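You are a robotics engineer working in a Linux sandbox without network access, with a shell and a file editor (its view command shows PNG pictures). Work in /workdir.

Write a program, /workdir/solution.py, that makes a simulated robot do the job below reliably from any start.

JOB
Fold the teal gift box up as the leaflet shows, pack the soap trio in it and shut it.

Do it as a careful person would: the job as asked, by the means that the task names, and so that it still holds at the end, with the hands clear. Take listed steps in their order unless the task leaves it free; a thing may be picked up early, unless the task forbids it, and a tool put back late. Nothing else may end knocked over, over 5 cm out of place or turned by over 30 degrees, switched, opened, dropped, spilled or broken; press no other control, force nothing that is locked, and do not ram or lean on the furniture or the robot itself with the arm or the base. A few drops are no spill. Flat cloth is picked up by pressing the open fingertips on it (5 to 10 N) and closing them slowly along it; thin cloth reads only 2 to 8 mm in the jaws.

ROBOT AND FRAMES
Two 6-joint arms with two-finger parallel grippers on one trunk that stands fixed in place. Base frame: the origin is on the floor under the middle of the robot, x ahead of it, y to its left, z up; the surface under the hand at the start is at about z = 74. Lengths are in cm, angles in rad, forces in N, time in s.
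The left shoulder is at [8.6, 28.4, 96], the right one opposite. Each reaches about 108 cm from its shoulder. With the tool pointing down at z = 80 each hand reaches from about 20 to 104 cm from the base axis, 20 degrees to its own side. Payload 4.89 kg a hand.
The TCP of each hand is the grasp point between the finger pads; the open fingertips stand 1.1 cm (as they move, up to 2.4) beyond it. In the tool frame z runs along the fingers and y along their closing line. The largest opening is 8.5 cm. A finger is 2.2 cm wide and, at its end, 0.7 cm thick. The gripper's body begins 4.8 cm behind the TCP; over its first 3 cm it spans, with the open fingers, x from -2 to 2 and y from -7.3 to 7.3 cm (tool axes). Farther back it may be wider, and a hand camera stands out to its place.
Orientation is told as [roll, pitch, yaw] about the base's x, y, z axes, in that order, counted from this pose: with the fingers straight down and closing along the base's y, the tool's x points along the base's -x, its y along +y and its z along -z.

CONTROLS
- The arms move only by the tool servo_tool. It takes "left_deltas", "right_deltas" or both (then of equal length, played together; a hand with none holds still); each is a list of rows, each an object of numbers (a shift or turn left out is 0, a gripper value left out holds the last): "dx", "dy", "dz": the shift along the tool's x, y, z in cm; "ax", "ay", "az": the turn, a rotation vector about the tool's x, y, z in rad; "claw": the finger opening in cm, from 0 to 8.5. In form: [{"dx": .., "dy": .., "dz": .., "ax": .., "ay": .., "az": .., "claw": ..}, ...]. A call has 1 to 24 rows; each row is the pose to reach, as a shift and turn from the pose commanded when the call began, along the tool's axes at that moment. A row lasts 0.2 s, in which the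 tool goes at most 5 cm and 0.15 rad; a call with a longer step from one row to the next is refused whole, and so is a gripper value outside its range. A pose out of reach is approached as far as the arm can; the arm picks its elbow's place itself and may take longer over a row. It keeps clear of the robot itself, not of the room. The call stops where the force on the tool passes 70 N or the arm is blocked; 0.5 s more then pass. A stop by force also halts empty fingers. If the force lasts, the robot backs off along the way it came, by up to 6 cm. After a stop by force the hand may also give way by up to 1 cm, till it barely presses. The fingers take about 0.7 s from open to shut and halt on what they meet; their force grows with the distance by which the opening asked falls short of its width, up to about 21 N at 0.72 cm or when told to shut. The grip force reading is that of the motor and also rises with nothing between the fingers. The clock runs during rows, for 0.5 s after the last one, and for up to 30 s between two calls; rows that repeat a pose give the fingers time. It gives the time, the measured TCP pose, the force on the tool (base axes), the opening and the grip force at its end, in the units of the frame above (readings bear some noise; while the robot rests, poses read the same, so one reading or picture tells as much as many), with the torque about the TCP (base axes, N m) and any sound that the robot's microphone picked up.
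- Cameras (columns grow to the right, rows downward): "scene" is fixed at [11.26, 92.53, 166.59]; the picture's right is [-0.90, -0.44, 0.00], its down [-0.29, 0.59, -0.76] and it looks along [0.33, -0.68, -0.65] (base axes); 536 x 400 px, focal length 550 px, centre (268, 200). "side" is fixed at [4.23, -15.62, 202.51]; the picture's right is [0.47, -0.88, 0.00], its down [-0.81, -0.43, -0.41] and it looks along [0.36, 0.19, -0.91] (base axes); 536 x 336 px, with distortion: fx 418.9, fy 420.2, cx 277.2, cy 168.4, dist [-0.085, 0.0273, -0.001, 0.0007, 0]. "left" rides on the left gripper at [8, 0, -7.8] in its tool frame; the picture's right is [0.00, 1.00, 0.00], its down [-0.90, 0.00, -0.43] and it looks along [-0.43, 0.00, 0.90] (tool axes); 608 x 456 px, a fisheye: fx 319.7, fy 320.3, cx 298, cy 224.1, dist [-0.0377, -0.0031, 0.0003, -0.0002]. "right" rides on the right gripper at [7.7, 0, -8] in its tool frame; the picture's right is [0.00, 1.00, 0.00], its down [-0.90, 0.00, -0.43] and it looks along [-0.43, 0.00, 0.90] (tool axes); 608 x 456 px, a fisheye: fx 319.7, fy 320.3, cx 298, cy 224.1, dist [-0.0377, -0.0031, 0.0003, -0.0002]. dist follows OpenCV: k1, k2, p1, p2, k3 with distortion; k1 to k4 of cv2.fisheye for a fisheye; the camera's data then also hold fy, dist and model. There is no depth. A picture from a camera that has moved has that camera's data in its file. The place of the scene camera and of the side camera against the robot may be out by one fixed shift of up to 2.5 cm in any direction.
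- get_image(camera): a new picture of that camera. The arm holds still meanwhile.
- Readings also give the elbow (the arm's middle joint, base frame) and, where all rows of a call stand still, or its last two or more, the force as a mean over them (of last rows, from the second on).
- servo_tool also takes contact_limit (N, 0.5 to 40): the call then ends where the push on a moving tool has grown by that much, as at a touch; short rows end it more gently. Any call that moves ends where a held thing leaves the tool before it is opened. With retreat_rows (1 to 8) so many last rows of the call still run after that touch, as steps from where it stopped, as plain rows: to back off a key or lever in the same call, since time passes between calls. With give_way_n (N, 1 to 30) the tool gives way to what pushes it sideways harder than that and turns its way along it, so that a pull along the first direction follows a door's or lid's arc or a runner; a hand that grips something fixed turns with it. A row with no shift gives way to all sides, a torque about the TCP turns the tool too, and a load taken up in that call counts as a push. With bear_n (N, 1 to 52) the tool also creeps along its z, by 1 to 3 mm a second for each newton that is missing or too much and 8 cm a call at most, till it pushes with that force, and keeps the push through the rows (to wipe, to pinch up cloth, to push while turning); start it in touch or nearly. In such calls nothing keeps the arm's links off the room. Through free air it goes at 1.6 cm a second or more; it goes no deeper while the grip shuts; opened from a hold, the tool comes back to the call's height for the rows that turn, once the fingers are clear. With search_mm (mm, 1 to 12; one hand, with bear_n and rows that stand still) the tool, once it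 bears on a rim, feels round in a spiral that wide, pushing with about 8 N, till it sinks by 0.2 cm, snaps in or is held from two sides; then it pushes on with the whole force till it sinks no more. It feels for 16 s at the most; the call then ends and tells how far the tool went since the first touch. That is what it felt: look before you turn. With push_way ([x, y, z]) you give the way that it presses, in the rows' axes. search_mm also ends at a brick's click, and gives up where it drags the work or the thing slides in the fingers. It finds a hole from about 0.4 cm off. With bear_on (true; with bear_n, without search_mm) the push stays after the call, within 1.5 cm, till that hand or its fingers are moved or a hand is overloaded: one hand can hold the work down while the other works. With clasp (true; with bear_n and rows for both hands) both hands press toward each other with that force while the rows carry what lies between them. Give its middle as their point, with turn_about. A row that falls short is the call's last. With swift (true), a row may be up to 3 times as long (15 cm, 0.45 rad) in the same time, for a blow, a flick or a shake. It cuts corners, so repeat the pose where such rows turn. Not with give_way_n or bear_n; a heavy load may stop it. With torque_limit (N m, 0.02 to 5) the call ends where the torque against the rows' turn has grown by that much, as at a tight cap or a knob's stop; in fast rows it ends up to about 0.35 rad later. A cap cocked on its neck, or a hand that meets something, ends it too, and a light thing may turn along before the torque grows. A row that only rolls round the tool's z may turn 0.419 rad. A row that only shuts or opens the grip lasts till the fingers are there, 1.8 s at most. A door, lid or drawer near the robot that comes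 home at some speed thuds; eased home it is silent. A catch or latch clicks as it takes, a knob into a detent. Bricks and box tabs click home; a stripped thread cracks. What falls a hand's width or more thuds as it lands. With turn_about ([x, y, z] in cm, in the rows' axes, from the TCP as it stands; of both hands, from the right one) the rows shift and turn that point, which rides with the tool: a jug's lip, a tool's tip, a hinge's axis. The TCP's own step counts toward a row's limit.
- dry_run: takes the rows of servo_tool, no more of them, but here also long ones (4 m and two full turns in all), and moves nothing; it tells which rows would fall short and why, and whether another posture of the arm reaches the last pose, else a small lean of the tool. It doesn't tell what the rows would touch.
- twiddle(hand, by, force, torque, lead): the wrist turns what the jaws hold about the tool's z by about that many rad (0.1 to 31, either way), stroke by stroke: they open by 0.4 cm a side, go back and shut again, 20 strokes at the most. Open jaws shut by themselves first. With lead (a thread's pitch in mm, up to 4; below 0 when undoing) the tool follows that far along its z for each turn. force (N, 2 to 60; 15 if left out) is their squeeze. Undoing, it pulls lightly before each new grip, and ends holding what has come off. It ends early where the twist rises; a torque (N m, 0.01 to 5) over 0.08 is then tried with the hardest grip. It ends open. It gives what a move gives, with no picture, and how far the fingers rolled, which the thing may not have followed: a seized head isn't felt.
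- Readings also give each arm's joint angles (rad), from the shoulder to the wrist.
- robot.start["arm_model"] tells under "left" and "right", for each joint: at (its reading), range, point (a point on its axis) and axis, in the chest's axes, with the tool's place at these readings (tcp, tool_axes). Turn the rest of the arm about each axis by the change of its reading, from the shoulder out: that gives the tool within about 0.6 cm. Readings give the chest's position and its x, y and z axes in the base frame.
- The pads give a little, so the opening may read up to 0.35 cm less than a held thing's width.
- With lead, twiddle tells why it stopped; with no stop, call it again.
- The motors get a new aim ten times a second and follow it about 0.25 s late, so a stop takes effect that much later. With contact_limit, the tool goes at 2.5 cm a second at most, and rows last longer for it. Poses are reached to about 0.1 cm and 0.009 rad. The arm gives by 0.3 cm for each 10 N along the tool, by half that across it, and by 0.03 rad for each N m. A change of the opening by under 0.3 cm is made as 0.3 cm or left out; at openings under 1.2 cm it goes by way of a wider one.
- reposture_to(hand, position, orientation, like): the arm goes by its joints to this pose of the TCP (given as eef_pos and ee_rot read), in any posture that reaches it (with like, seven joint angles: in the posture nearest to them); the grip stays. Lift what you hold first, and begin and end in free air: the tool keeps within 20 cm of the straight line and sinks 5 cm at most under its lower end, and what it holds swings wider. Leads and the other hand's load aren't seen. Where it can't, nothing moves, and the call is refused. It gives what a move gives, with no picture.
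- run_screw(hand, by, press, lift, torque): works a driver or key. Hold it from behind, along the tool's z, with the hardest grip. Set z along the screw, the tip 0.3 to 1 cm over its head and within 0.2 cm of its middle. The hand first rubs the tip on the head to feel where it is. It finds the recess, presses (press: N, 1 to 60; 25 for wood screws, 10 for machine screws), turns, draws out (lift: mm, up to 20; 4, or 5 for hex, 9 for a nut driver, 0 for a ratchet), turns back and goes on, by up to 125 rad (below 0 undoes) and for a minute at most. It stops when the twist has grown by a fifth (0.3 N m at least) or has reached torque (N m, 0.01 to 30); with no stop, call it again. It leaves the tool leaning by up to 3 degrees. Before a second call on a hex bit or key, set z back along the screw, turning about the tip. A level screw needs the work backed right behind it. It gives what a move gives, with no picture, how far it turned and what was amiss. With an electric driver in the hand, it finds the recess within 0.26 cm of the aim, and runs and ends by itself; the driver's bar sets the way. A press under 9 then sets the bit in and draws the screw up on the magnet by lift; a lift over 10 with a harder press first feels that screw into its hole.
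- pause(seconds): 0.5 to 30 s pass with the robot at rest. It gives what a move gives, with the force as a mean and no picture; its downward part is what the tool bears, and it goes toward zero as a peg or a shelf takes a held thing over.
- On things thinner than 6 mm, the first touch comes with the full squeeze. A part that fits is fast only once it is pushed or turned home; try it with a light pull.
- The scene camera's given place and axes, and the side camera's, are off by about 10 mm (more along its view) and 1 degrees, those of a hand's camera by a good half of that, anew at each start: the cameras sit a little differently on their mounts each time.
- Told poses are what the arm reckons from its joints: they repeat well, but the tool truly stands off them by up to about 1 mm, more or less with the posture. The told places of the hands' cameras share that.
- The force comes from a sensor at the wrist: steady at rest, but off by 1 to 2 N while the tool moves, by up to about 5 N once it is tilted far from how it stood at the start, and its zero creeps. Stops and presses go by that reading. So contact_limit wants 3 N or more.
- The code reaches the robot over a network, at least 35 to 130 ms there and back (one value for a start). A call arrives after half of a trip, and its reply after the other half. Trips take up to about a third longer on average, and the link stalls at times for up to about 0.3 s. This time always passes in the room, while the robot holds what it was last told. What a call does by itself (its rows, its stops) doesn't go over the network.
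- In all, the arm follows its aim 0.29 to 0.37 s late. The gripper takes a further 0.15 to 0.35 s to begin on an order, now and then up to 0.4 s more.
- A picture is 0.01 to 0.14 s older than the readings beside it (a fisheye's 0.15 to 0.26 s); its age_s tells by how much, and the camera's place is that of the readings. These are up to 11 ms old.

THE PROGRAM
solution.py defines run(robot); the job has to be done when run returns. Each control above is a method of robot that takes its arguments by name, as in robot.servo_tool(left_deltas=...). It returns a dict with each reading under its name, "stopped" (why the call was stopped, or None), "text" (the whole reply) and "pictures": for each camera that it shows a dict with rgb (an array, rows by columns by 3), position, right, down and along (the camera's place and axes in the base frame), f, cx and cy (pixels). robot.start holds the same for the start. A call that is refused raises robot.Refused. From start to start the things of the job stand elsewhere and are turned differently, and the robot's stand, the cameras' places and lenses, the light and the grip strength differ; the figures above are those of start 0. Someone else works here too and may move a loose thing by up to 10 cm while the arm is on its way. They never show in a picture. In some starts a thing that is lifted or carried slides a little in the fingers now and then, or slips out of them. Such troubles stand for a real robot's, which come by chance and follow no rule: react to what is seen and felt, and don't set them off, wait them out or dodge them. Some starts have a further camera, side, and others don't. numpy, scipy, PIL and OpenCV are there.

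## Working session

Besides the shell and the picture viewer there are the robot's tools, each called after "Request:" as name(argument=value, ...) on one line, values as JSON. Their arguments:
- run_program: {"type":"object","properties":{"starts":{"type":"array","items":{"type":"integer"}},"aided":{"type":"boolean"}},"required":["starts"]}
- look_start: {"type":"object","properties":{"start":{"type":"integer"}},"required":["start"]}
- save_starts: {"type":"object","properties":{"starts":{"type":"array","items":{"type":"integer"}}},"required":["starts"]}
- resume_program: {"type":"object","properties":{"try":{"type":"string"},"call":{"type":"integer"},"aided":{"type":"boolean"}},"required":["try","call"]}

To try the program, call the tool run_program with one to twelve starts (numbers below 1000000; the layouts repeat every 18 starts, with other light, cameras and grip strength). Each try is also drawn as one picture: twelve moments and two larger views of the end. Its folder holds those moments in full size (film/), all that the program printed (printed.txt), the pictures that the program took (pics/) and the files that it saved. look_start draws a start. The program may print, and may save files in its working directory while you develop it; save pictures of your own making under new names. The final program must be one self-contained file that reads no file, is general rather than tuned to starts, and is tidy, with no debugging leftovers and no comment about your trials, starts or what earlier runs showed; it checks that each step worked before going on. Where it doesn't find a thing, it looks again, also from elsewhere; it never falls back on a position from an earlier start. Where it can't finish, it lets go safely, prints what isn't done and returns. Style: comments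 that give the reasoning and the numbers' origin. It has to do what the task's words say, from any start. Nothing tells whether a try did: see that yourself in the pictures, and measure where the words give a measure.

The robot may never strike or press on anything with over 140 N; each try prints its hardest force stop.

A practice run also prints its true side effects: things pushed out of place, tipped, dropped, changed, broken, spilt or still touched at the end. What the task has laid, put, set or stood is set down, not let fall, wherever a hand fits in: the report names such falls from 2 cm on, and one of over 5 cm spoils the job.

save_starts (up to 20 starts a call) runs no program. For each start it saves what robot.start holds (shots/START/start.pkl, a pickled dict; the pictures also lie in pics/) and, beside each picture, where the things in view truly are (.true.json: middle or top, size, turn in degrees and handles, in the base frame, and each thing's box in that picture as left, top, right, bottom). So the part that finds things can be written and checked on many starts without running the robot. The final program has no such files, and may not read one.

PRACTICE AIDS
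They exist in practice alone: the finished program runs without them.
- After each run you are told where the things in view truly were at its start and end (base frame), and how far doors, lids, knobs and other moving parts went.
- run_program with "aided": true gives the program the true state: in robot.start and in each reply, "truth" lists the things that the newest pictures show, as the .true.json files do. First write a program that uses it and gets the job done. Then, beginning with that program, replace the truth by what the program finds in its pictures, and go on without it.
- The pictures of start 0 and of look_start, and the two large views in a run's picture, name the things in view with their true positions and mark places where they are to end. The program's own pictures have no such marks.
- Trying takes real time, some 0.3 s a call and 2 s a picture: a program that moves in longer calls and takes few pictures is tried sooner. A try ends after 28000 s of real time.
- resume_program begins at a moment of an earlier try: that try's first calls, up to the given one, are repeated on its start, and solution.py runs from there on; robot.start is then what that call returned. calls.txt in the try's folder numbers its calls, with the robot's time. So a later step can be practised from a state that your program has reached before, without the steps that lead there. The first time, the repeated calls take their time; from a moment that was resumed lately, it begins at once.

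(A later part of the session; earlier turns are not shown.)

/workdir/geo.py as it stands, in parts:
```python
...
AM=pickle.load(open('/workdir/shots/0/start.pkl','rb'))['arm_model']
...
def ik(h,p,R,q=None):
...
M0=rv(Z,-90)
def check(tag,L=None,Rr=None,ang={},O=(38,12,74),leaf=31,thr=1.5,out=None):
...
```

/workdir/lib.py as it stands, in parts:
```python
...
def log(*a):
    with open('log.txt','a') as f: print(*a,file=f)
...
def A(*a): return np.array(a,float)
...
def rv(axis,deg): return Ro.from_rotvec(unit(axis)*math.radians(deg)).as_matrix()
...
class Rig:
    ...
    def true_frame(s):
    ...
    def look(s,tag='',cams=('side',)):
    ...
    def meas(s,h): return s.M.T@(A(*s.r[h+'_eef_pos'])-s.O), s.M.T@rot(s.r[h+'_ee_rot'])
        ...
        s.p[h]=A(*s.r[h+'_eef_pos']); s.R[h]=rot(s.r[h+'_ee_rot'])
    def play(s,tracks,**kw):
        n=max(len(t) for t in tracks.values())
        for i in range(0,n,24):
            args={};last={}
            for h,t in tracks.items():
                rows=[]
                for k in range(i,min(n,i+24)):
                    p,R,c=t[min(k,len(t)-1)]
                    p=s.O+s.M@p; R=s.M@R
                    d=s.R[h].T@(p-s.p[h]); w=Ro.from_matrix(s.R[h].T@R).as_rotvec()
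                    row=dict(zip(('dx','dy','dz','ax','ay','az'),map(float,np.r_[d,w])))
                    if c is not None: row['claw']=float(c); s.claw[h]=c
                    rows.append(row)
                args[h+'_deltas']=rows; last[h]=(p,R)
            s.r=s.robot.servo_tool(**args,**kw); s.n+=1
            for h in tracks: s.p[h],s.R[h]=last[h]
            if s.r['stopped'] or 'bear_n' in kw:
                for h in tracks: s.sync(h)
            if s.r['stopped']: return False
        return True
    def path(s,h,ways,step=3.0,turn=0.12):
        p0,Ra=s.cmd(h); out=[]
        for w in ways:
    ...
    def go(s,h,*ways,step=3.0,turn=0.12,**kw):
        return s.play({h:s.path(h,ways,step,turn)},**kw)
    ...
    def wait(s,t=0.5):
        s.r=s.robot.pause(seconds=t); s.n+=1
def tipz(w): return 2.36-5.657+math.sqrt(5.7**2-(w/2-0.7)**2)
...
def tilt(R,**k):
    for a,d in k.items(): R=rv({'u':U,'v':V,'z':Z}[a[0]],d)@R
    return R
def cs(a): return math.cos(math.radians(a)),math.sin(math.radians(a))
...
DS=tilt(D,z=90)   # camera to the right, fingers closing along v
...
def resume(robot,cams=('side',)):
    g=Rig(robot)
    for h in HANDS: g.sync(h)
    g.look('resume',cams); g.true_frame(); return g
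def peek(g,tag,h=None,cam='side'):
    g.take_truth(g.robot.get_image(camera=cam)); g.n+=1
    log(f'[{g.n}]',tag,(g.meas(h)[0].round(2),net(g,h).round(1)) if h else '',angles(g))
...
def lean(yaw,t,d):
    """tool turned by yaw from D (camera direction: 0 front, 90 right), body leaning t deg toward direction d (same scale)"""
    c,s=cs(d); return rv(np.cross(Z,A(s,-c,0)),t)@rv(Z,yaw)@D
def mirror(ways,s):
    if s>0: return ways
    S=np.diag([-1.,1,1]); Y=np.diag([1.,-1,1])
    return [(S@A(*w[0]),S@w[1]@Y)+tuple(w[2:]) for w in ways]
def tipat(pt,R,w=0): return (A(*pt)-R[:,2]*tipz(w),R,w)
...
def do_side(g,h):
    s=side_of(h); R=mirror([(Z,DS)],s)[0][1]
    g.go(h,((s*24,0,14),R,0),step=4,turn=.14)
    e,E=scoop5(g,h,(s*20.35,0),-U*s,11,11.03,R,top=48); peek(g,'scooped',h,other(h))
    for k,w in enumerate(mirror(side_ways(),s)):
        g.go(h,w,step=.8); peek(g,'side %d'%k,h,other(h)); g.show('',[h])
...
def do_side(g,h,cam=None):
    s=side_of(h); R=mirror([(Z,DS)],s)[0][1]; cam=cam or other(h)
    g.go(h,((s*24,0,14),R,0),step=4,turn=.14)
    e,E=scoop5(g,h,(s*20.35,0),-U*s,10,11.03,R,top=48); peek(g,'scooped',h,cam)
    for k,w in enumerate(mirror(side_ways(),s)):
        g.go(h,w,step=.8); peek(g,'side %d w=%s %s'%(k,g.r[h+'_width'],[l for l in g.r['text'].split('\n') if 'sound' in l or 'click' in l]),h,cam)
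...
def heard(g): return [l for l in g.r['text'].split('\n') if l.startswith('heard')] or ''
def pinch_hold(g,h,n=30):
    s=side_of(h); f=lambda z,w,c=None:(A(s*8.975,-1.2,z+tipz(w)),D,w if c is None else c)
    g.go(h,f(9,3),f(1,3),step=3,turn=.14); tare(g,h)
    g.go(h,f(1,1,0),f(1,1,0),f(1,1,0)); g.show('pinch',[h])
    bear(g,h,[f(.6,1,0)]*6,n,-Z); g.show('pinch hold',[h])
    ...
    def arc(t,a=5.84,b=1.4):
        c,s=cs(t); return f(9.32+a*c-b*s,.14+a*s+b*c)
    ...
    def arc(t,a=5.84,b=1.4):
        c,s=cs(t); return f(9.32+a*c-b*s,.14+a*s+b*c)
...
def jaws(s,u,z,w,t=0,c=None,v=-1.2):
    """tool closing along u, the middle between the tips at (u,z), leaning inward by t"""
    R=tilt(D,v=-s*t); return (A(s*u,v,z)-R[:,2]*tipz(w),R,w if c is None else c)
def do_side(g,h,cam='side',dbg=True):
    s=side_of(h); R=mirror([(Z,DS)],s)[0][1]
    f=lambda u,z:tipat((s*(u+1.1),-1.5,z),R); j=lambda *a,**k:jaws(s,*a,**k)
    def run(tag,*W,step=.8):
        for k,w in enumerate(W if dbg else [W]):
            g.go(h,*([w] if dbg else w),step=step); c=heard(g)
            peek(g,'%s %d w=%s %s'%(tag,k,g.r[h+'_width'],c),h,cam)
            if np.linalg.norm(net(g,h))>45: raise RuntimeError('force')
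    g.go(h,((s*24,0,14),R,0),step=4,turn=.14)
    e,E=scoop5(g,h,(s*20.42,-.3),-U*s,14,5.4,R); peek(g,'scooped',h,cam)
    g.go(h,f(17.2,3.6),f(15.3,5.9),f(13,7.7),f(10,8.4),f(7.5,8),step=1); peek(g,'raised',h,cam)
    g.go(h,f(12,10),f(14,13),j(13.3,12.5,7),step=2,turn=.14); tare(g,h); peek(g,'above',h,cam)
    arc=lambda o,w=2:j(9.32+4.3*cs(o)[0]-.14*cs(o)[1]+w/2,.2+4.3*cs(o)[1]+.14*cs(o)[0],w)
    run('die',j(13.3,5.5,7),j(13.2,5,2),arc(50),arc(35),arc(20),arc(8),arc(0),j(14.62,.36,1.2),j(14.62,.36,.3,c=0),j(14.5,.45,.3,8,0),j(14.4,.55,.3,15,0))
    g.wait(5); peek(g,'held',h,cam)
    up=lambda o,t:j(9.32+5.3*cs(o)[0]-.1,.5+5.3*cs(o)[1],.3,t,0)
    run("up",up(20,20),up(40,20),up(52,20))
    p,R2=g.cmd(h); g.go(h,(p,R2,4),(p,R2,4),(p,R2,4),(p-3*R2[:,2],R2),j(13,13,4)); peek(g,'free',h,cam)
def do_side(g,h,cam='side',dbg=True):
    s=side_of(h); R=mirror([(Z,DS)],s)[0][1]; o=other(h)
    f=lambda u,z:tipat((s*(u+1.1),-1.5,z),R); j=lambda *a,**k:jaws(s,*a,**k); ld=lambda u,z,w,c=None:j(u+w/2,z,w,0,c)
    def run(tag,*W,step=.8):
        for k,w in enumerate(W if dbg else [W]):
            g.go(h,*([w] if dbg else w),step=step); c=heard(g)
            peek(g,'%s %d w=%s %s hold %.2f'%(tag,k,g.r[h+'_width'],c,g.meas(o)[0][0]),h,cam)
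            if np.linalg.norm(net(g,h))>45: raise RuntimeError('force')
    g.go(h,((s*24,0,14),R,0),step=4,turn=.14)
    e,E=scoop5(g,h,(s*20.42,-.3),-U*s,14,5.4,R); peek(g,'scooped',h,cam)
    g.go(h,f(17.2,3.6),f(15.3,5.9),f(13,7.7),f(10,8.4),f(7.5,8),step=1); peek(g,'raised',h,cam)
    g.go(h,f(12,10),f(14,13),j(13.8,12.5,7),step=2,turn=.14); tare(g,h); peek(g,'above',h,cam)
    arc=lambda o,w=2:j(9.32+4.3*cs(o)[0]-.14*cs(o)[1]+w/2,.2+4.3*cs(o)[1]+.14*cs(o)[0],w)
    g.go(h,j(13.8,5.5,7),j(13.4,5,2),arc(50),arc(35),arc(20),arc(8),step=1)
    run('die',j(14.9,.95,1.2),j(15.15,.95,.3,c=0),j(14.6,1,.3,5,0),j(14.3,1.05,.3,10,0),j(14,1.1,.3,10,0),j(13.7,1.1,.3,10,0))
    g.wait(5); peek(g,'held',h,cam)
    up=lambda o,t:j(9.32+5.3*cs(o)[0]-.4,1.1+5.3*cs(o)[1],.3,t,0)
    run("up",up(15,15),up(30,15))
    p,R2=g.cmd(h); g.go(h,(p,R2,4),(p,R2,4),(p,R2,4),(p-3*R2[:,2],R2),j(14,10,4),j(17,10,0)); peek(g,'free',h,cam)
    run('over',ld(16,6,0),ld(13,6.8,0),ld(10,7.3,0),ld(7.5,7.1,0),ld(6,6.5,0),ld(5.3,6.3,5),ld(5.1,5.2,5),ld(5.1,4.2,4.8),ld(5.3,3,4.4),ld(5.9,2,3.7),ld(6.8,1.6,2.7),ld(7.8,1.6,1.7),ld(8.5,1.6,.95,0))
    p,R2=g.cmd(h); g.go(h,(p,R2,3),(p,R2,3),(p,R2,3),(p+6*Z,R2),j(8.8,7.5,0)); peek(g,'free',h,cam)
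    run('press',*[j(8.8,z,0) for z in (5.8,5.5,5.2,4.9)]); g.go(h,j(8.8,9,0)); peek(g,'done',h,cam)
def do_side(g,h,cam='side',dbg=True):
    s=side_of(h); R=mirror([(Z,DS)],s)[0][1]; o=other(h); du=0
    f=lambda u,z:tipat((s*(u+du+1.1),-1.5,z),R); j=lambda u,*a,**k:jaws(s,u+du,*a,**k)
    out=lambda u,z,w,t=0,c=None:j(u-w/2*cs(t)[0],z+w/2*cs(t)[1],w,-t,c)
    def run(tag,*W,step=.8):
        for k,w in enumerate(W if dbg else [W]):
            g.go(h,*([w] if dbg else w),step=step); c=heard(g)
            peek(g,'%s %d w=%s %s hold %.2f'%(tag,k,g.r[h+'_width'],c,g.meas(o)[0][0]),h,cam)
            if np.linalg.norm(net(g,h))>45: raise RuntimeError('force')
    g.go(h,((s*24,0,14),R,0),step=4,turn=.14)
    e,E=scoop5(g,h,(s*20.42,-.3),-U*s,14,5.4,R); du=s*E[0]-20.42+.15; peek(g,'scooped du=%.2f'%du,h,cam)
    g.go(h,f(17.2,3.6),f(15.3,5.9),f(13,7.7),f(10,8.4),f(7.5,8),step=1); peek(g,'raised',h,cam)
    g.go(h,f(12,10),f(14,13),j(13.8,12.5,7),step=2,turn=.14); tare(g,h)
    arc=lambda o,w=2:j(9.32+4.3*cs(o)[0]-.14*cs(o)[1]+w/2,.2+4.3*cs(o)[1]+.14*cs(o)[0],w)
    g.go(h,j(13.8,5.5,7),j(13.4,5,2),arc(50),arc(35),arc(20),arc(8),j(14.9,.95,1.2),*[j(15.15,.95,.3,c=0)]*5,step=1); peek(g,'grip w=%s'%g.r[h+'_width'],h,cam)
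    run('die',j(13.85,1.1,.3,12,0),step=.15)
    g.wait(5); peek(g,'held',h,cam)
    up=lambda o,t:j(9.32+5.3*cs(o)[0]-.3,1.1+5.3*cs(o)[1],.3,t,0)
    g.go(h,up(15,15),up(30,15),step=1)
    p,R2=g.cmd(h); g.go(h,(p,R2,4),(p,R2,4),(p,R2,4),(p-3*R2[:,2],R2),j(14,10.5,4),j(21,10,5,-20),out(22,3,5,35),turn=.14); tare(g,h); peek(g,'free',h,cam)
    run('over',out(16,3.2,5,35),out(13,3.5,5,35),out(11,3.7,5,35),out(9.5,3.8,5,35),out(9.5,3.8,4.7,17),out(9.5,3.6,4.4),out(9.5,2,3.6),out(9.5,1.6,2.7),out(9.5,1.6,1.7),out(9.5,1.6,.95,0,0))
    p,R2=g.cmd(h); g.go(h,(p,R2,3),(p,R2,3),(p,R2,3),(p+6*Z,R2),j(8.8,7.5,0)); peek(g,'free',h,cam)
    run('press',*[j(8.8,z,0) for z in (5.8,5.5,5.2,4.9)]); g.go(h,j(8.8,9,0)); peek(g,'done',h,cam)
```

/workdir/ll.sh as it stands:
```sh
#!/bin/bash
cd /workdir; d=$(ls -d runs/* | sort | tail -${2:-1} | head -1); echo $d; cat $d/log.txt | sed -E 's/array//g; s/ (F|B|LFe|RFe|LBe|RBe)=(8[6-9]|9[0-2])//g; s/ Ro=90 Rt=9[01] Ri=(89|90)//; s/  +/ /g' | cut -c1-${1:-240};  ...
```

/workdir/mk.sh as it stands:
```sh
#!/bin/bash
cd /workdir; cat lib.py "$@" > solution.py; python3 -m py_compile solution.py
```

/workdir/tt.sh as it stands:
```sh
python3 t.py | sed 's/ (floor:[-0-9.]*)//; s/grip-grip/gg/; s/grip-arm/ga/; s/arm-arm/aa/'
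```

```bash
cd /workdir; ./ll.sh 220
```

```text
runs/051_start1
[3] LOOK resume: ([40.7, 3.8, 74.1], -87.0, 0) Lo=0 Lt=-0 Li=0 Lw=0 Rw=0 tuck=1
[5] pinch | r p=[ 8.94 -1.21 3.4 ] e=[-0.03 -0.01 0. ] er=0.005 F=[ 0.4 -0.6 0.1] w=0.92 
[6] pinch hold | r p=[ 8.89 -1.2 3.32] e=[ 0.07 -0.11 0.93] er=0.004 F=[ 4.7 -7.6 31. ] w=0.92 
 step -0.16 [-2.7 -1.1 3.5]
 step -0.12 [-11.5 0.1 4.1]
 step -0.07 [-15.8 -0.2 3.9]
 scooped [ 1.8 -0.01 3.92] [-8.6 -0.3 6. ] z 0.02
[14] scooped du=0.22 (([-19.79, -0.24, 6.32]), ([-8.6, -0.3, 6. ])) Lt=11 Li=39
[16] raised (([-8.79, -1.49, 10.48]), ([-0.6, 0.2, 2.2])) Lo=80 Lt=12 Li=52
[19] grip w=0.32 (([-15.36, -1.15, 3.36]), ([3.4, 0.3, 1.9])) Lo=6 Lt=12 Li=70
[21] die 0 w=0.32 hold 9.07 (([-14.71, -1.19, 3.6 ]), ([-0.9, 1. , 2.2])) Lo=8 Lt=18 Li=75
[23] held (([-14.72, -1.2 , 3.59]), ([-1.4, 1.4, 2. ])) Lo=8 Lt=18 Li=75
[26] free (([-21.4, -1.2, 6.1]), ([0., 0., 0.])) Lo=28 Lt=7 Li=42
[28] over 0 w=5.0 hold 9.04 (([-15.36, -1.21, 6.35]), ([-1.6, -0.5, 2.1])) Lo=49 Lt=15 Li=72
[30] over 1 w=5.0 hold 9.03 (([-12.41, -1.19, 6.69]), ([-1. , 1.4, 1.9])) Lo=74 Lt=17 Li=74
[32] over 2 w=5.0 hold 9.03 (([-10.44, -1.23, 6.84]), ([-1.6, 0.1, 1.1])) Lo=90 Lt=15 Li=64
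[34] over 3 w=5.0 hold 9.03 (([-8.83, -1.26, 6.9 ]), ([-0.7, -0.2, -0.3])) Lo=90 Lt=15 Li=67
[36] over 4 w=4.72 hold 9.03 (([-8.1 , -1.23, 6.58]), ([ 1.1, -0.4, 1. ])) Lo=90 Lt=18 Li=85
[38] over 5 w=4.44 hold 9.02 (([-7.48, -1.24, 5.8 ]), ([1.4, 0.1, 0.7])) Lo=90 Lt=18 Li=106
[40] over 6 w=3.64 hold 9.02 (([-7.91, -1.24, 4.28]), ([1.6, 0.3, 2. ])) Lo=90 Lt=17 Li=127
[42] over 7 w=2.81 hold 9.01 (([-8.33, -1.22, 3.88]), ([ 4.1, -0.5, -0.6])) Lo=90 Lt=17 Li=138
[44] over 8 w=1.93 hold 8.85 (([-8.75, -1.23, 3.88]), ([ 7.8, 0.7, -1.7])) Lo=90 Lt=33 Li=132
[46] over 9 w=0.96 hold 8.84 (([-9.2 , -1.22, 3.88]), ([ 4.5, 0.8, -1.5])) Lo=91 Lt=55 Li=124
[48] free (([-9. , -1.25, 9.78]), ([ 1.2, 0.1, -1.2])) Lo=45 Lt=26 Li=78 Ro=90 Rt=93 Ri=88
[50] press 0 w=0.0 hold 8.83 (([-9.05, -1.21, 8.1 ]), ([ 1.2, -0.4, -0.6])) Lo=36 Lt=29 Li=96 Ro=90 Rt=93 Ri=88
[52] press 1 w=0.0 hold 8.83 (([-8.98, -1.24, 7.95]), ([ 0.9, -0.8, 3.3])) Lo=36 Lt=30 Li=97 Ro=90 Rt=93 Ri=88
[54] press 2 w=0.0 hold 8.83 (([-8.96, -1.23, 7.92]), ([ 0.3, -1.6, 10.9])) Lo=36 Lt=30 Li=97 Ro=90 Rt=93 Ri=88
[56] press 3 w=0.0 hold 8.83 (([-8.94, -1.23, 7.9 ]), ([-1.2, -2.9, 20. ])) Lo=36 Lt=30 Li=97 Ro=90 Rt=93 Ri=88
[58] done (([-9.01, -1.28, 11.31]), ([ 1.2, -0.2, -1.8])) Lo=41 Lt=26 Li=75 Ro=90 Rt=93 Ri=87
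```

```bash
cd /workdir; sed -n '274,280p' runs/051_start1/calls.txt | cut -c1-300; echo; sed -n '279,286p' runs/050_start1/calls.txt | cut -c1-300; cat runs/051_start1/printed.txt | head
```

```text
274 422.5 s servo_tool
275 422.6 s get_image
276 425.8 s servo_tool
277 425.9 s get_image
278 431.5 s pause
279 431.6 s get_image
280 433.2 s servo_tool

279 424.8 s get_image
280 425.7 s servo_tool
281 425.9 s get_image
282 427.4 s servo_tool
283 427.5 s get_image
284 428.5 s servo_tool
285 428.6 s get_image
286 429.6 s servo_tool
```

```bash
cd /workdir; python3 - <<'EOF'
s=open('lib.py').read()
s=s.replace("""            if s.r['stopped']: return False
""","""            if s.r['stopped']:
                if 'contact_limit' not in kw: log('   STOP',s.r['stopped'][:250])
                return False
""")
open('lib.py','w').write(s)
EOF
cat > e1.py <<'EOF'
def run(robot):
    g=Rig(robot); g.look('resume',('side','right')); g.true_frame(); h='left'
    p,R=g.meas(h); log(p,R.round(2))
    for k in range(4):
        g.go(h,(p+A(.4*(k+1),0,.04*k),R,0),step=.15); peek(g,'die w=%s'%g.r[h+'_width'],h); log(g.r['text'][-300:])
EOF
./mk.sh e1.py
```

```text
(no output)
```

Request:
resume_program(try="051_start1", call=275, aided=true)

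```text
start 1: the program ran to its end; ended at 430 s after 10 calls; force stops 0; side effects: soap box right side is still touched; soap box right inner is still touched; soap box left roll is still touched; soap box left inner is still touched; picture: runs/052_start1/film.png
truly, at the start (base frame, cm): teal gift box middle [39.3, 22.1, 74.1], turned -88.0 degrees; soap trio middle [49.3, -8.7, 75.4], turned -147.0 degrees; teal gift box inside top [39.7, 22.1, 74.3], turned -88.0 degrees; teal gift box right lid wing middle [56.1, 12.5, 74.1], turned to 0.0 degrees (shut 90.0, open 0.0); teal gift box right back ear middle [47.8, 10.9, 74.1], turned to 0.0 degrees (shut 90.0, open 0.0); leaflet middle [81.5, 4.7, 87.3], turned -91.0 degrees; teal gift box left lid wing middle [55.5, 32.7, 74.1], turned to 0.0 degrees (shut 90.0, open 0.0); teal gift box left back ear middle [47.1, 33.8, 74.1], turned to 0.0 degrees (shut 90.0, open 0.0); teal gift box left inner wall middle [38.8, 40.0, 74.1], turned to 0.0 degrees (shut 90.0, open 0.0); teal gift box right inner wall middle [39.8, 4.2, 74.1], turned to 0.0 degrees (shut 90.0, open 0.0); teal gift box right wall top middle [39.7, 7.2, 74.1], turned to 0.0 degrees (shut 90.0, open 0.0); teal gift box left wall top middle [38.8, 37.1, 74.1], turned to 0.0 degrees (shut 90.0, open 0.0); teal gift box right outer wall middle [39.6, 10.1, 74.1], turned to -0.0 degrees (shut 90.0, open 0.0); teal gift box left outer wall middle [38.9, 34.1, 74.1], turned to -0.0 degrees (shut 90.0, open 0.0); teal gift box lid middle [55.7, 22.6, 74.1], turned to -0.0 degrees (shut 90.0, open 0.0); teal gift box back wall middle [47.6, 22.4, 74.1], turned to -0.0 degrees (shut 90.0, open 0.0)
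truly, at the end (base frame, cm): teal gift box middle [40.7, 3.5, 74.1], turned -86.0 degrees; soap trio middle [52.1, -31.1, 75.4], turned -90.0 degrees; teal gift box inside top [41.1, 3.5, 74.3], turned -86.0 degrees; teal gift box left inner wall middle [39.7, 18.5, 77.8], turned to 69.2 degrees (shut 90.0, open 0.0); teal gift box right inner wall middle [41.3, -5.2, 76.8], turned to 89.6 degrees (shut 90.0, open 0.0); teal gift box right outer wall middle [41.3, -5.8, 76.8], turned to 90.5 degrees (shut 90.0, open 0.0); teal gift box right front ear middle [38.1, -5.7, 76.7], turned to 89.9 degrees (shut 90.0, open 0.0); teal gift box right wall top middle [41.3, -5.4, 79.4], turned to 91.0 degrees (shut 90.0, open 0.0); teal gift box left wall top middle [39.7, 18.3, 75.1], turned to 15.8 degrees (shut 90.0, open 0.0); teal gift box right back ear middle [44.5, -5.3, 76.7], turned to 90.0 degrees (shut 90.0, open 0.0); teal gift box left outer wall middle [39.9, 15.4, 74.5], turned to 8.3 degrees (shut 90.0, open 0.0); teal gift box left front ear middle [36.9, 12.3, 76.7], turned to 89.1 degrees (shut 90.0, open 0.0); teal gift box left back ear middle [43.3, 12.7, 76.7], turned to 88.4 degrees (shut 90.0, open 0.0); teal gift box front wall middle [35.0, 3.1, 76.8], turned to 90.0 degrees (shut 90.0, open 0.0); teal gift box right lid wing middle [47.2, -6.2, 85.1], turned to 0.1 degrees (shut 90.0, open 0.0); teal gift box left lid wing middle [45.9, 14.0, 85.1], turned to 0.4 degrees (shut 90.0, open 0.0)
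truly, parts that move: teal gift box right lid wing turns from 90 (shut) to 0 (open) degrees: 0 at the start, 0 to 0.1 on the way, 0.1 at the end; teal gift box right back ear turns from 90 (shut) to 0 (open) degrees: 0 at the start, 0 to 90 on the way, 90 at the end; teal gift box left lid wing turns from 90 (shut) to 0 (open) degrees: 0 at the start, 0 to 0.4 on the way, 0.4 at the end; teal gift box left back ear turns from 90 (shut) to 0 (open) degrees: 0 at the start, 0 to 88.5 on the way, 88.4 at the end; teal gift box left inner wall turns from 90 (shut) to 0 (open) degrees: 0 at the start, 0 to 71.3 on the way, 69.2 at the end; teal gift box right inner wall turns from 90 (shut) to 0 (open) degrees: 0 at the start, 0 to 90.3 on the way, 89.6 at the end; teal gift box right wall top turns from 90 (shut) to 0 (open) degrees: 0 at the start, 0 to 91 on the way, 91 at the end; teal gift box left wall top turns from 90 (shut) to 0 (open) degrees: 0 at the start, -0.3 to 15.8 on the way, 15.8 at the end
```

```bash
cd /workdir; ./ll.sh 320
```

```text
runs/052_start1
[2] LOOK resume: ([40.6, 3.9, 74.1], -86.0, 0) Lo=6 Lt=12 Li=70 Rw=0
[-15.2762523 -0.98362373 3.37 ] [[-0.01 -1. 0.01]
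 [-1. 0.01 0. ]
 [-0. -0.01 -1. ]]
[4] die w=0.32 (([-15.24, -0.99, 3.4 ]), ([-7.7, 0.2, 3.6])) Lo=6 Lt=12 Li=71
t_grip_force: 31.6
right_joint angles: [0.557, 0.428, 0.0, 2.159, 2.59, 1.578, 0.492]
right_elbow: [20.6, -32.09, 134.69]
left joints allow a turn about the tool's z of: [3.316, -2.618]
chest position: [-0.06, 0.03, 95.99]
chest axes: [[1.0, 0.0, 0.0005], [0.0, 1.0, -0.0001], [-0.0005, 0.0001, 1.0]]
 STOP stopped in row 3 (left hand): the held thing left the tool; the commanded pose is now the measured one
[6] die w=0.32 (([-15.1 , -0.94, 3.51]), ([-0.9, 1.1, 2. ])) Lo=8 Lt=12 Li=71
6, -32.09, 134.69]
left joints allow a turn about the tool's z of: [3.316, -2.618]
chest position: [-0.05, 0.01, 95.99]
chest axes: [[1.0, -0.0001, 0.0004], [0.0001, 1.0, 0.0], [-0.0004, 0.0, 1.0]]
stopped in row 3 (left hand): the held thing left the tool; the commanded pose is now the measured one
[8] die w=0.32 (([-14.85, -1. , 3.58]), ([-26.4, 0.9, 5.6])) Lo=8 Lt=14 Li=71
_grip_force: 32.1
right_joint angles: [0.555, 0.428, 0.0, 2.159, 2.588, 1.585, 0.489]
right_elbow: [20.6, -32.09, 134.69]
left joints allow a turn about the tool's z of: [3.316, -2.618]
chest position: [-0.06, 0.05, 95.99]
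chest axes: [[1.0, 0.0, 0.0005], [0.0, 1.0, -0.0003], [-0.0005, 0.0003, 1.0]]
[10] die w=0.32 (([-14.62, -0.98, 3.62]), ([-34.1, 0.2, 7.5])) Lo=8 Lt=16 Li=69
_grip_force: 32.0
right_joint angles: [0.553, 0.428, 0.0, 2.161, 2.588, 1.587, 0.489]
right_elbow: [20.6, -32.19, 134.71]
left joints allow a turn about the tool's z of: [3.316, -2.618]
chest position: [-0.07, 0.05, 95.99]
chest axes: [[1.0, 0.0, 0.0005], [0.0, 1.0, -0.0003], [-0.0005, 0.0003, 1.0]]
```

```bash
cd /workdir; python3 - <<'EOF'
s=open('lib.py').read()
s=s.replace("""                if 'contact_limit' not in kw: log('   STOP',s.r['stopped'][:250])
""","""                if 'contact_limit' not in kw: log('   STOP',s.r['stopped'][:250])
                if 'left the tool' in s.r['stopped'] and again<4:
                    k=i+int(s.r['stopped'].split('row ')[1].split()[0].strip(':,'))-1
                    return s.play({h:t[min(k,len(t)-1):] for h,t in tracks.items()},again+1,**kw)
""").replace("def play(s,tracks,**kw):","def play(s,tracks,again=0,**kw):")
a=s.rindex("    g.go(h,j(13.8,5.5,7),j(13.4,5,2)"); b=s.rindex("    g.wait(5); peek(g,'held',h,cam)")
s=s[:a]+"""    g.go(h,j(13.8,5.5,7),j(13.4,5,2.2),arc(50),arc(35),arc(20),arc(8),out(15.5,.15,2.2),step=1); peek(g,'down w=%s'%g.r[h+'_width'],h,cam)
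    run('die',out(14.95,.1,2.2),out(14.85,.33,2.2,-6),out(14.6,.58,2.2,-13),j(13.85,.4,.3,13,0),j(13.85,.4,.3,13,0),step=.15)
"""+s[b:]
s=s.replace("arc=lambda o,w=2:j(9.32+4.3*cs(o)[0]-.14*cs(o)[1]+w/2,.2+4.3*cs(o)[1]+.14*cs(o)[0],w)\n    g.go(h,j(13.8,5.5,7),j(13.4,5,2.2)","arc=lambda o,w=2.2:j(9.32+4.1*cs(o)[0]-.14*cs(o)[1]+w/2,.2+4.1*cs(o)[1]+.14*cs(o)[0],w)\n    g.go(h,j(13.8,5.5,7),j(13.4,5,2.2)")
s=s.replace("up=lambda o,t:j(9.32+5.3*cs(o)[0]-.3,1.1+5.3*cs(o)[1],.3,t,0)","up=lambda o,t:j(9.32+5.3*cs(o)[0]-.1,.6+5.3*cs(o)[1],.3,t,0)")
open('lib.py','w').write(s)
EOF
cat > e1.py <<'EOF'
def run(robot):
    g=resume(robot,('left','right','side'))
    pinch_hold(g,'right')
    do_side(g,'left','side')
EOF
./mk.sh e1.py
```

```text
(no output)
```

Request:
resume_program(try="038_start1", call=256, aided=true)

```text
start 1: the program ran to its end; ended at 469 s after 67 calls; force stops 0; side effects: soap box right side is still touched; soap box right inner is still touched; picture: runs/053_start1/film.png
truly, at the start (base frame, cm): teal gift box middle [39.3, 22.1, 74.1], turned -88.0 degrees; soap trio middle [49.3, -8.7, 75.4], turned -147.0 degrees; teal gift box inside top [39.7, 22.1, 74.3], turned -88.0 degrees; teal gift box right lid wing middle [56.1, 12.5, 74.1], turned to 0.0 degrees (shut 90.0, open 0.0); teal gift box right back ear middle [47.8, 10.9, 74.1], turned to 0.0 degrees (shut 90.0, open 0.0); leaflet middle [81.5, 4.7, 87.3], turned -91.0 degrees; teal gift box left lid wing middle [55.5, 32.7, 74.1], turned to 0.0 degrees (shut 90.0, open 0.0); teal gift box left back ear middle [47.1, 33.8, 74.1], turned to 0.0 degrees (shut 90.0, open 0.0); teal gift box left inner wall middle [38.8, 40.0, 74.1], turned to 0.0 degrees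 (shut 90.0, open 0.0); teal gift box right inner wall middle [39.8, 4.2, 74.1], turned to 0.0 degrees (shut 90.0, open 0.0); teal gift box right wall top middle [39.7, 7.2, 74.1], turned to 0.0 degrees (shut 90.0, open 0.0); teal gift box left wall top middle [38.8, 37.1, 74.1], turned to 0.0 degrees (shut 90.0, open 0.0); teal gift box right outer wall middle [39.6, 10.1, 74.1], turned to -0.0 degrees (shut 90.0, open 0.0); teal gift box left outer wall middle [38.9, 34.1, 74.1], turned to -0.0 degrees (shut 90.0, open 0.0); teal gift box lid middle [55.7, 22.6, 74.1], turned to -0.0 degrees (shut 90.0, open 0.0); teal gift box back wall middle [47.6, 22.4, 74.1], turned to -0.0 degrees (shut 90.0, open 0.0)
truly, at the end (base frame, cm): teal gift box middle [40.8, 4.0, 74.2], turned -87.0 degrees; soap trio middle [52.1, -31.1, 75.4], turned -90.0 degrees; teal gift box inside top [41.2, 4.0, 74.3], turned -87.0 degrees; teal gift box right outer wall middle [41.3, -5.3, 76.8], turned to 89.7 degrees (shut 90.0, open 0.0); teal gift box right inner wall middle [41.3, -4.7, 76.8], turned to 88.4 degrees (shut 90.0, open 0.0); teal gift box right front ear middle [38.1, -5.2, 76.7], turned to 89.5 degrees (shut 90.0, open 0.0); teal gift box right wall top middle [41.3, -5.0, 79.4], turned to 92.2 degrees (shut 90.0, open 0.0); teal gift box right back ear middle [44.5, -4.8, 76.7], turned to 89.5 degrees (shut 90.0, open 0.0); teal gift box left wall top middle [40.2, 13.0, 79.4], turned to 94.7 degrees (shut 90.0, open 0.0); teal gift box left lid wing middle [45.9, 14.4, 85.1], turned to 0.4 degrees (shut 90.0, open 0.0); teal gift box left outer wall middle [40.2, 13.3, 76.8], turned to 89.5 degrees (shut 90.0, open 0.0); teal gift box left inner wall middle [40.3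, 12.7, 76.8], turned to 85.6 degrees (shut 90.0, open 0.0); teal gift box left front ear middle [37.1, 12.8, 76.7], turned to 89.5 degrees (shut 90.0, open 0.0); teal gift box left back ear middle [43.5, 13.2, 76.7], turned to 89.5 degrees (shut 90.0, open 0.0); teal gift box front wall middle [35.1, 3.7, 76.8], turned to 90.0 degrees (shut 90.0, open 0.0); teal gift box right lid wing middle [47.1, -5.8, 85.1], turned to 0.1 degrees (shut 90.0, open 0.0)
truly, parts that move: teal gift box right lid wing turns from 90 (shut) to 0 (open) degrees: 0 at the start, 0 to 0.1 on the way, 0.1 at the end; teal gift box right back ear turns from 90 (shut) to 0 (open) degrees: 0 at the start, 0 to 89.6 on the way, 89.5 at the end; teal gift box left lid wing turns from 90 (shut) to 0 (open) degrees: 0 at the start, 0 to 0.4 on the way, 0.4 at the end; teal gift box left back ear turns from 90 (shut) to 0 (open) degrees: 0 at the start, 0 to 89.9 on the way, 89.5 at the end; teal gift box left inner wall turns from 90 (shut) to 0 (open) degrees: 0 at the start, -13.6 to 106.6 on the way, 85.6 at the end; teal gift box right inner wall turns from 90 (shut) to 0 (open) degrees: 0 at the start, 0 to 90.3 on the way, 88.4 at the end; teal gift box right wall top turns from 90 (shut) to 0 (open) degrees: 0 at the start, 0 to 92.2 on the way, 92.2 at the end; teal gift box left wall top turns from 90 (shut) to 0 (open) degrees: 0 at the start, -0.3 to 117.4 on the way, 94.7 at the end
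```

```bash
cd /workdir; ./ll.sh 220 | tail -n +8
```

```text
 step -0.05 [-16.9 -1.7 7.3]
 scooped [1.82 0.03 3.93] [-8.3 -1.3 6.8] z 0.04
[15] scooped du=0.20 (([-19.76, -0.26, 6.32]), ([-8.3, -1.3, 6.8])) Lt=11 Li=40
[17] raised (([-8.83, -1.51, 10.46]), ([-0.2, -1.2, 1.5])) Lo=79 Lt=13 Li=53
[20] down w=2.24 (([-14.64, -1.19, 2.66]), ([-2.6, -1.1, 5.6])) Lt=14 Li=72
[22] die 0 w=2.4 hold 8.98 (([-14.33, -1.18, 2.61]), ([-11.1, 0.3, 5.4])) Lt=12 Li=78
[24] die 1 w=2.48 hold 8.99 (([-14.04, -1.19, 2.65]), ([-12. , 1.5, 4.6])) Lt=25 Li=71
[26] die 2 w=2.48 hold 8.99 (([-13.56, -1.19, 2.68]), ([-14.3, -0.9, 5.4])) LFe=106 Lt=51 Li=55
[28] die 3 w=0.36 hold 8.99 (([-13.92, -1.17, 3. ]), ([-15.2, -1.2, 12.9])) Lt=110 Li=-5
[30] die 4 w=0.28 hold 8.99 (([-13.87, -1.17, 2.96]), ([-12.6, 0.1, 9.8])) Lt=115 Li=-11
[32] held (([-13.82, -1.16, 2.92]), ([-11.1, -1.9, 9.4])) Lt=117 Li=-14
[35] free (([-21.36, -1.17, 6.11]), ([0., 0., 0.])) Lo=21 Lt=68 Li=4
[37] over 0 w=5.0 hold 8.96 (([-15.38, -1.24, 6.32]), ([-1.2, -0.1, 0.6])) Lo=30 Lt=82 Li=14
[39] over 1 w=5.04 hold 8.95 (([-12.38, -1.27, 6.64]), ([-1.2, -0.7, 0.6])) Lo=43 Lt=90 Li=19
[41] over 2 w=5.04 hold 8.95 (([-10.42, -1.21, 6.84]), ([-2.5, 0.5, 0.9])) Lo=63 Lt=83 Li=18
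[43] over 3 w=5.04 hold 8.95 (([-8.89, -1.24, 6.96]), ([-2.7, -0.2, -0.6])) Lo=85 Lt=70 Li=11
[45] over 4 w=4.64 hold 8.94 (([-8.12, -1.21, 6.55]), ([-0.7, -0.1, -0.1])) Lo=87 Lt=84 Li=16
[47] over 5 w=4.36 hold 8.94 (([-7.5 , -1.21, 5.78]), ([-0.2, 0.7, 0. ])) Lo=89 Lt=97 Li=22 Ro=90 Rt=92 Ri=89
[49] over 6 w=3.72 hold 8.93 (([-7.86, -1.2 , 4.27]), ([1.8, 0.4, 0.7])) Lo=90 Lt=99 Li=42 Ro=90 Rt=92 Ri=89
[51] over 7 w=2.72 hold 8.93 (([-8.34, -1.25, 3.95]), ([ 2.7, -0.6, 0.7])) Lo=90 Lt=99 Li=56 Ro=90 Rt=92 Ri=89
[53] over 8 w=2.16 hold 8.91 (([-8.65, -1.23, 4. ]), ([ 8.1, -0.2, 0.7])) Lo=89 Lt=91 Li=72 Ro=90 Rt=92 Ri=89
[55] over 9 w=0.92 hold 8.88 (([-9.22, -1.2 , 4.12]), ([2. , 0.5, 4.9])) Lo=90 Lt=74 Li=107 Ro=90 Rt=92 Ri=89
[57] free (([-9.06, -1.22, 9.79]), ([ 0.8, 0.1, -0.7])) Lo=90 Lt=81 Li=98 Ro=90 Rt=92 Ri=89
[59] press 0 w=0.0 hold 8.87 (([-9.01, -1.21, 8.17]), ([ 0.9, 0. , -0.6])) Lo=90 Lt=81 Li=98 Ro=90 Rt=92 Ri=89
[61] press 1 w=0.0 hold 8.87 (([-9. , -1.23, 8.06]), ([ 0.5, -0.6, 4.6])) Lo=90 Lt=81 Li=98 Ro=90 Rt=92 Ri=88
[63] press 2 w=0.0 hold 8.87 (([-8.95, -1.23, 7.99]), ([ 0.8, -1.6, 10.8])) Lo=90 Lt=85 Li=94 Ro=90 Rt=92 Ri=88
[65] press 3 w=0.0 hold 8.87 (([-8.95, -1.24, 7.89]), ([ 1.4, -4.2, 18.5])) Lo=90 Lt=95 Li=86 Ro=90 Rt=92 Ri=88
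[67] done (([-9.06, -1.28, 11.33]), ([ 0.4, -0. , -0.5])) Lo=90 Lt=95 Li=86 Ro=90 Rt=92 Ri=88
```

```bash
cd /workdir; python3 - <<'EOF'
s=open('lib.py').read()
s=s.replace("""            for h in tracks: s.p[h],s.R[h]=last[h]
""","""            for h in tracks: s.p[h],s.R[h]=last[h]
            if heard(s): log('   ',heard(s))
""")
open('lib.py','w').write(s)
EOF
tail -3 runs/053_start1/calls.txt; ls v | head -50
```

```text
321 467.6 s get_image
322 468.8 s servo_tool
323 468.9 s get_image
a.png
b.png
```

View /workdir/runs/053_start1/film.png

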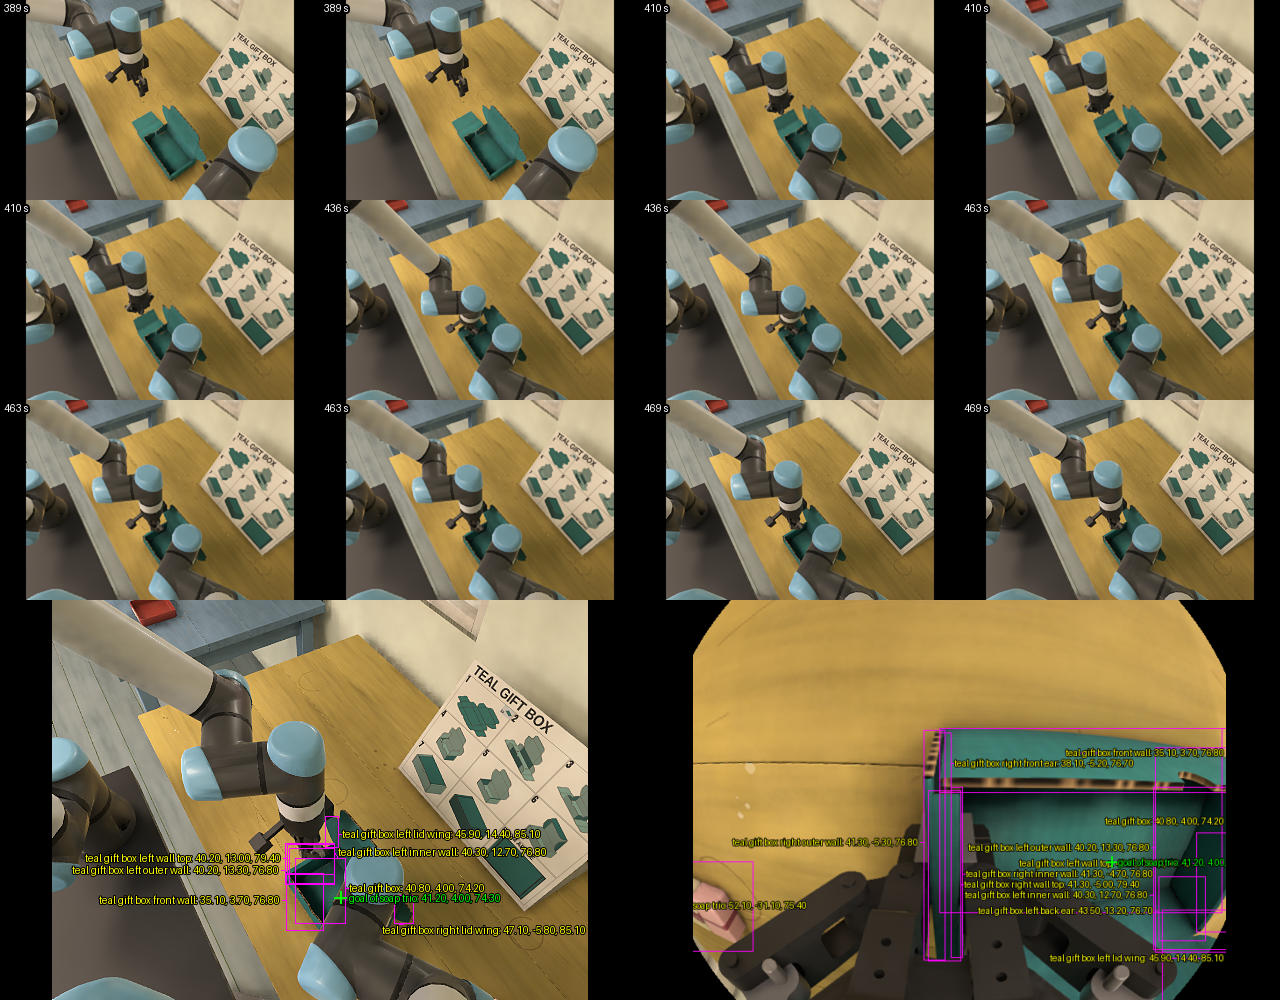

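```bash
cd /workdir; cat >> lib.py <<'EOF'
LH=A(0,5.65,5.44)
def lidpt(ph,u,a,d=0):
    c,s=cs(ph); return LH+A(u,-a*s-d*c,a*c-d*s)
def twist(ph,th,w=0,u=5.4,r=3.3,c=None):
    R=tilt(DS,v=90,u=ph+th); co,si=cs(th)
    return (lidpt(ph,u,10.97+r*co,r*si)-R[:,2]*tipz(w),R,w if c is None else c)
def wing_ways(ph):
    R=tilt(lean(0,70,90),u=ph)
    return [tipat(lidpt(ph,u,5.6,d),R) for u,d in ((16,-4),(11.6,-3.5),(11.6,-1),(10.9,2),(8.3,3.8),(5.9,3.5),(5.1,2),(5,.2))]
def vdie(ph,th,b=2.8,r=2.8,extra=0,dw=0):
    B=lidpt(ph,0,10.97-b,-.14); F=lidpt(ph,0,10.97+r*cs(th)[0]+.14*cs(th)[1],r*cs(th)[1]-.14*cs(th)[0])
    y=B-F; w=np.linalg.norm(y)+dw; t=math.degrees(math.atan2(y[2],y[1]))+extra; R=tilt(DS,u=t)
    return (B-rv(U,t)@V*w/2-R[:,2]*tipz(w),R,w)
EOF
cat > t.py <<'EOF'
from geo import *
ang=dict(F=90,B=90,LFe=90,RFe=90,LBe=90,RBe=90,Ro=90,Rt=90,Ri=90,Lo=90,Lt=90,Li=90,lid=-20)
for O in ((40.7,3.8,74),(30,0,74)):
  Hd=jaws(-1,8.975,3.4,1,v=-3.2); Hr=jaws(1,8.975,3.4,1,v=-3.2)
  check('soap',Rr=(A(0,0,2.98),DS,6.4),ang=ang,O=O)
  for th in (0,60,125): check('twist%d'%th,L=Hd,Rr=twist(-20,th),ang=dict(ang,tuck=th),O=O)
  W=wing_ways(-20)
  for k,a in ((1,0),(4,90),(6,160)):
    check('wing%d'%k,L=Hd,Rr=W[k],ang=dict(ang,tuck=70,Rw=a),O=O)
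    check('lwing%d'%k,Rr=Hr,L=mirror(W,-1)[k],ang=dict(ang,tuck=70,Lw=a,Rw=90),O=O)
  for ph,th in ((-20,70),(0,110),(70,110)):
    x=vdie(ph,th); print(np.round(x[0],1),round(x[2],2)); check('v',Rr=x,ang=dict(ang,lid=ph,tuck=th,Lw=90,Rw=90),O=O)
EOF
./tt.sh | sed -E 's/ \(?[LR][oti]:-?[0-9.]+\)?//g'
```

```text
soap: r[ F:-0.2 (F:-0.2) B:-0.2 (B:-0.2) lid:-0.3 (lid:-0.3)]
twist0: l[] r[ (tuck:-0.2) table:2.9] gg 13.4 ga 15.1 aa 24.8
twist60: l[] r[ lim 0.25 (tuck:-0.1) table:2.3] gg 11.1 ga 13.0 aa 23.5
twist125: l[] r[ lid:1.3 (tuck:-0.2) Rw:-0.6 (Rw:-0.6)] gg 9.9 ga 12.9 aa 23.4
wing1: l[] r[] gg 17.9 ga 21.6 aa 28.5
lwing1: l[] r[ Rw:0.8] gg 17.9 ga 21.6 aa 29.5
wing4: l[] r[ (Rw:-0.3)] gg 11.3 ga 15.0 aa 24.8
lwing4: l[ (Lw:-0.3)] r[ Rw:0.8] gg 11.3 ga 15.0 aa 24.8
wing6: l[] r[ lid:0.3 tuck:0.7 Rw:0.3 (Rw:-0.3)] gg 9.4 ga 13.2 aa 22.2
lwing6: l[ lid:0.3 tuck:0.7 Lw:0.3 (Lw:-0.3)] r[ Rw:0.8] gg 9.4 ga 13.2 aa 21.6
[ 0.  10.  15.9] 4.75
v: r[ (lid:0.3) (tuck:0.1) leaf:1.4]
[ 0.   5.7 16.5] 3.44
v: r[ (tuck:0.1)]
[ 0.  -4.7  9.3] 3.44
v: r[ (tuck:0.1)]
soap: r[ F:-0.2 (F:-0.2) B:-0.2 (B:-0.2) lid:-0.3 (lid:-0.3)]
twist0: l[] r[ lim 0.26 (tuck:-0.2)] gg 13.4 ga 15.1 aa 24.8
twist60: l[] r[ UNREACH 38.3 lim -25.47 (tuck:-0.1) table:-23.1 beam:-9.0 self:-4.3] gg 11.1 ga 13.0 aa 33.6
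twist125: l[] r[ lid:1.3 (tuck:-0.2) Rw:-0.6 (Rw:-0.6)] gg 9.9 ga 12.9 aa 23.4
wing1: l[] r[] gg 17.9 ga 21.6 aa 29.3
lwing1: l[] r[ Rw:0.8] gg 17.9 ga 21.6 aa 29.2
wing4: l[] r[ lim 0.26 (Rw:-0.3)] gg 11.3 ga 15.0 aa 24.7
lwing4: l[ lim 0.26 (Lw:-0.3)] r[ Rw:0.8] gg 11.3 ga 15.0 aa 24.7
wing6: l[] r[ lim 0.30 lid:0.3 tuck:0.7 Rw:0.3 (Rw:-0.3)] gg 9.4 ga 13.2 aa 21.6
lwing6: l[ lim 0.30 lid:0.3 tuck:0.7 Lw:0.3 (Lw:-0.3)] r[ Rw:0.8] gg 9.4 ga 13.2 aa 21.6
[ 0.  10.  15.9] 4.75
v: r[ (lid:0.3) (tuck:0.1) leaf:1.3]
[ 0.   5.7 16.5] 3.44
v: r[ (tuck:0.1)]
[ 0.  -4.7  9.3] 3.44
v: r[ (tuck:0.1) beam:2.8]
```

```bash
cd /workdir; cat >> lib.py <<'EOF'
def twist(ph,th,w=0,lam=45,u=6,r=2,c=None):
    R=tilt(DS,v=lam,u=ph+th); co,si=cs(th)
    return (lidpt(ph,u,10.97+r*co,r*si)-R[:,2]*tipz(w),R,w if c is None else c)
EOF
cat > t.py <<'EOF'
from geo import *
print([AM['right']['range'][j] for j in J],[AM['right']['at'][j] for j in J])
ang=dict(F=90,B=90,lid=-20)
for O in ((42,0,74),(30,0,74)):
  for lam,u,r in ((0,0,1.2),(30,5,1.6),(45,6,2),(60,6,2.4)):
    q=None; s=''
    for th in (0,30,60,90,110,125):
        p,R,w=twist(-20,th,0,lam,u,r)
        if q is None: q,e,lim=ik('right',A(*O)+M0@p,M0@R)
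        else: q,e,lim=ik('right',A(*O)+M0@p,M0@R,q)
    print(O,lam,q.round(2),round(e,2),round(lim,2)); check('  ',Rr=(p,R,w),ang=dict(ang,tuck=125),O=O)
  for t in (70,55):
    R=tilt(lean(0,t,90),u=-20); p=tipat(lidpt(-20,8.3,5.6,3.8),R)[0]; print('wing',t,ik('right',A(*O)+M0@p,M0@R)[0].round(2))
EOF
./tt.sh
```

```text
[[-2.96706, 2.96706], [-1.65806, 1.95477], [0.03491, 2.86234], [-1.15192, 4.76475], [-2.96706, 2.96706], [-3.05433, 3.05433]] [0.13195, -0.0178, 1.80537, 1.78722, 1.56975, 0.1323]
(42, 0, 74) 0 [ 0.86  1.19  1.74  4.89  2.39 -1.86] 0.0 -0.13
  : r[ lim -0.13 tuck:0.6 (tuck:-0.2) table:-6.6]
(42, 0, 74) 30 [ 0.4   1.18  2.16  5.14  1.44 -1.67] 0.0 -0.38
  : r[ lim -0.38 tuck:0.7 (tuck:-0.2) table:-6.1]
(42, 0, 74) 45 [ 0.14  1.17  2.21  5.18  0.93 -1.62] 0.0 -0.42
  : r[ lim -0.42 (tuck:-0.2) Rw:1.2 table:-5.2]
(42, 0, 74) 60 [-0.01  1.11  2.17  5.12  0.51 -1.56] 0.0 -0.35
  : r[ lim -0.35 (tuck:-0.2) Rw:0.6 table:-3.9]
wing 70 [-0.11  0.39  2.29  2.08  0.4  -0.27]
wing 55 [-0.03  0.32  2.22  2.14  0.62 -0.05]
(30, 0, 74) 0 [ 1.09  1.17  1.81  5.08  2.6  -2.04] 0.0 -0.32
  : r[ lim -0.32 tuck:0.6 (tuck:-0.2) table:-6.1 beam:1.3]
(30, 0, 74) 30 [ 0.63  1.25  2.32  5.37  1.66 -1.73] 0.0 -0.6
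  : r[ lim -0.60 tuck:0.7 (tuck:-0.2) table:-6.1 beam:-1.9]
(30, 0, 74) 45 [ 0.25  1.3   2.43  5.51  1.03 -1.65] 0.0 -0.75
  : r[ lim -0.75 (tuck:-0.2) Rw:1.2 table:-5.2 beam:0.2]
(30, 0, 74) 60 [-0.02  1.23  2.43  5.5   0.5  -1.56] 0.0 -0.74
  : r[ lim -0.74 (tuck:-0.2) Rw:0.6 table:-3.9]
wing 70 [-0.15  0.2   2.6   2.11  0.43 -0.36]
wing 55 [-0.04  0.09  2.53  2.22  0.63 -0.07]
```

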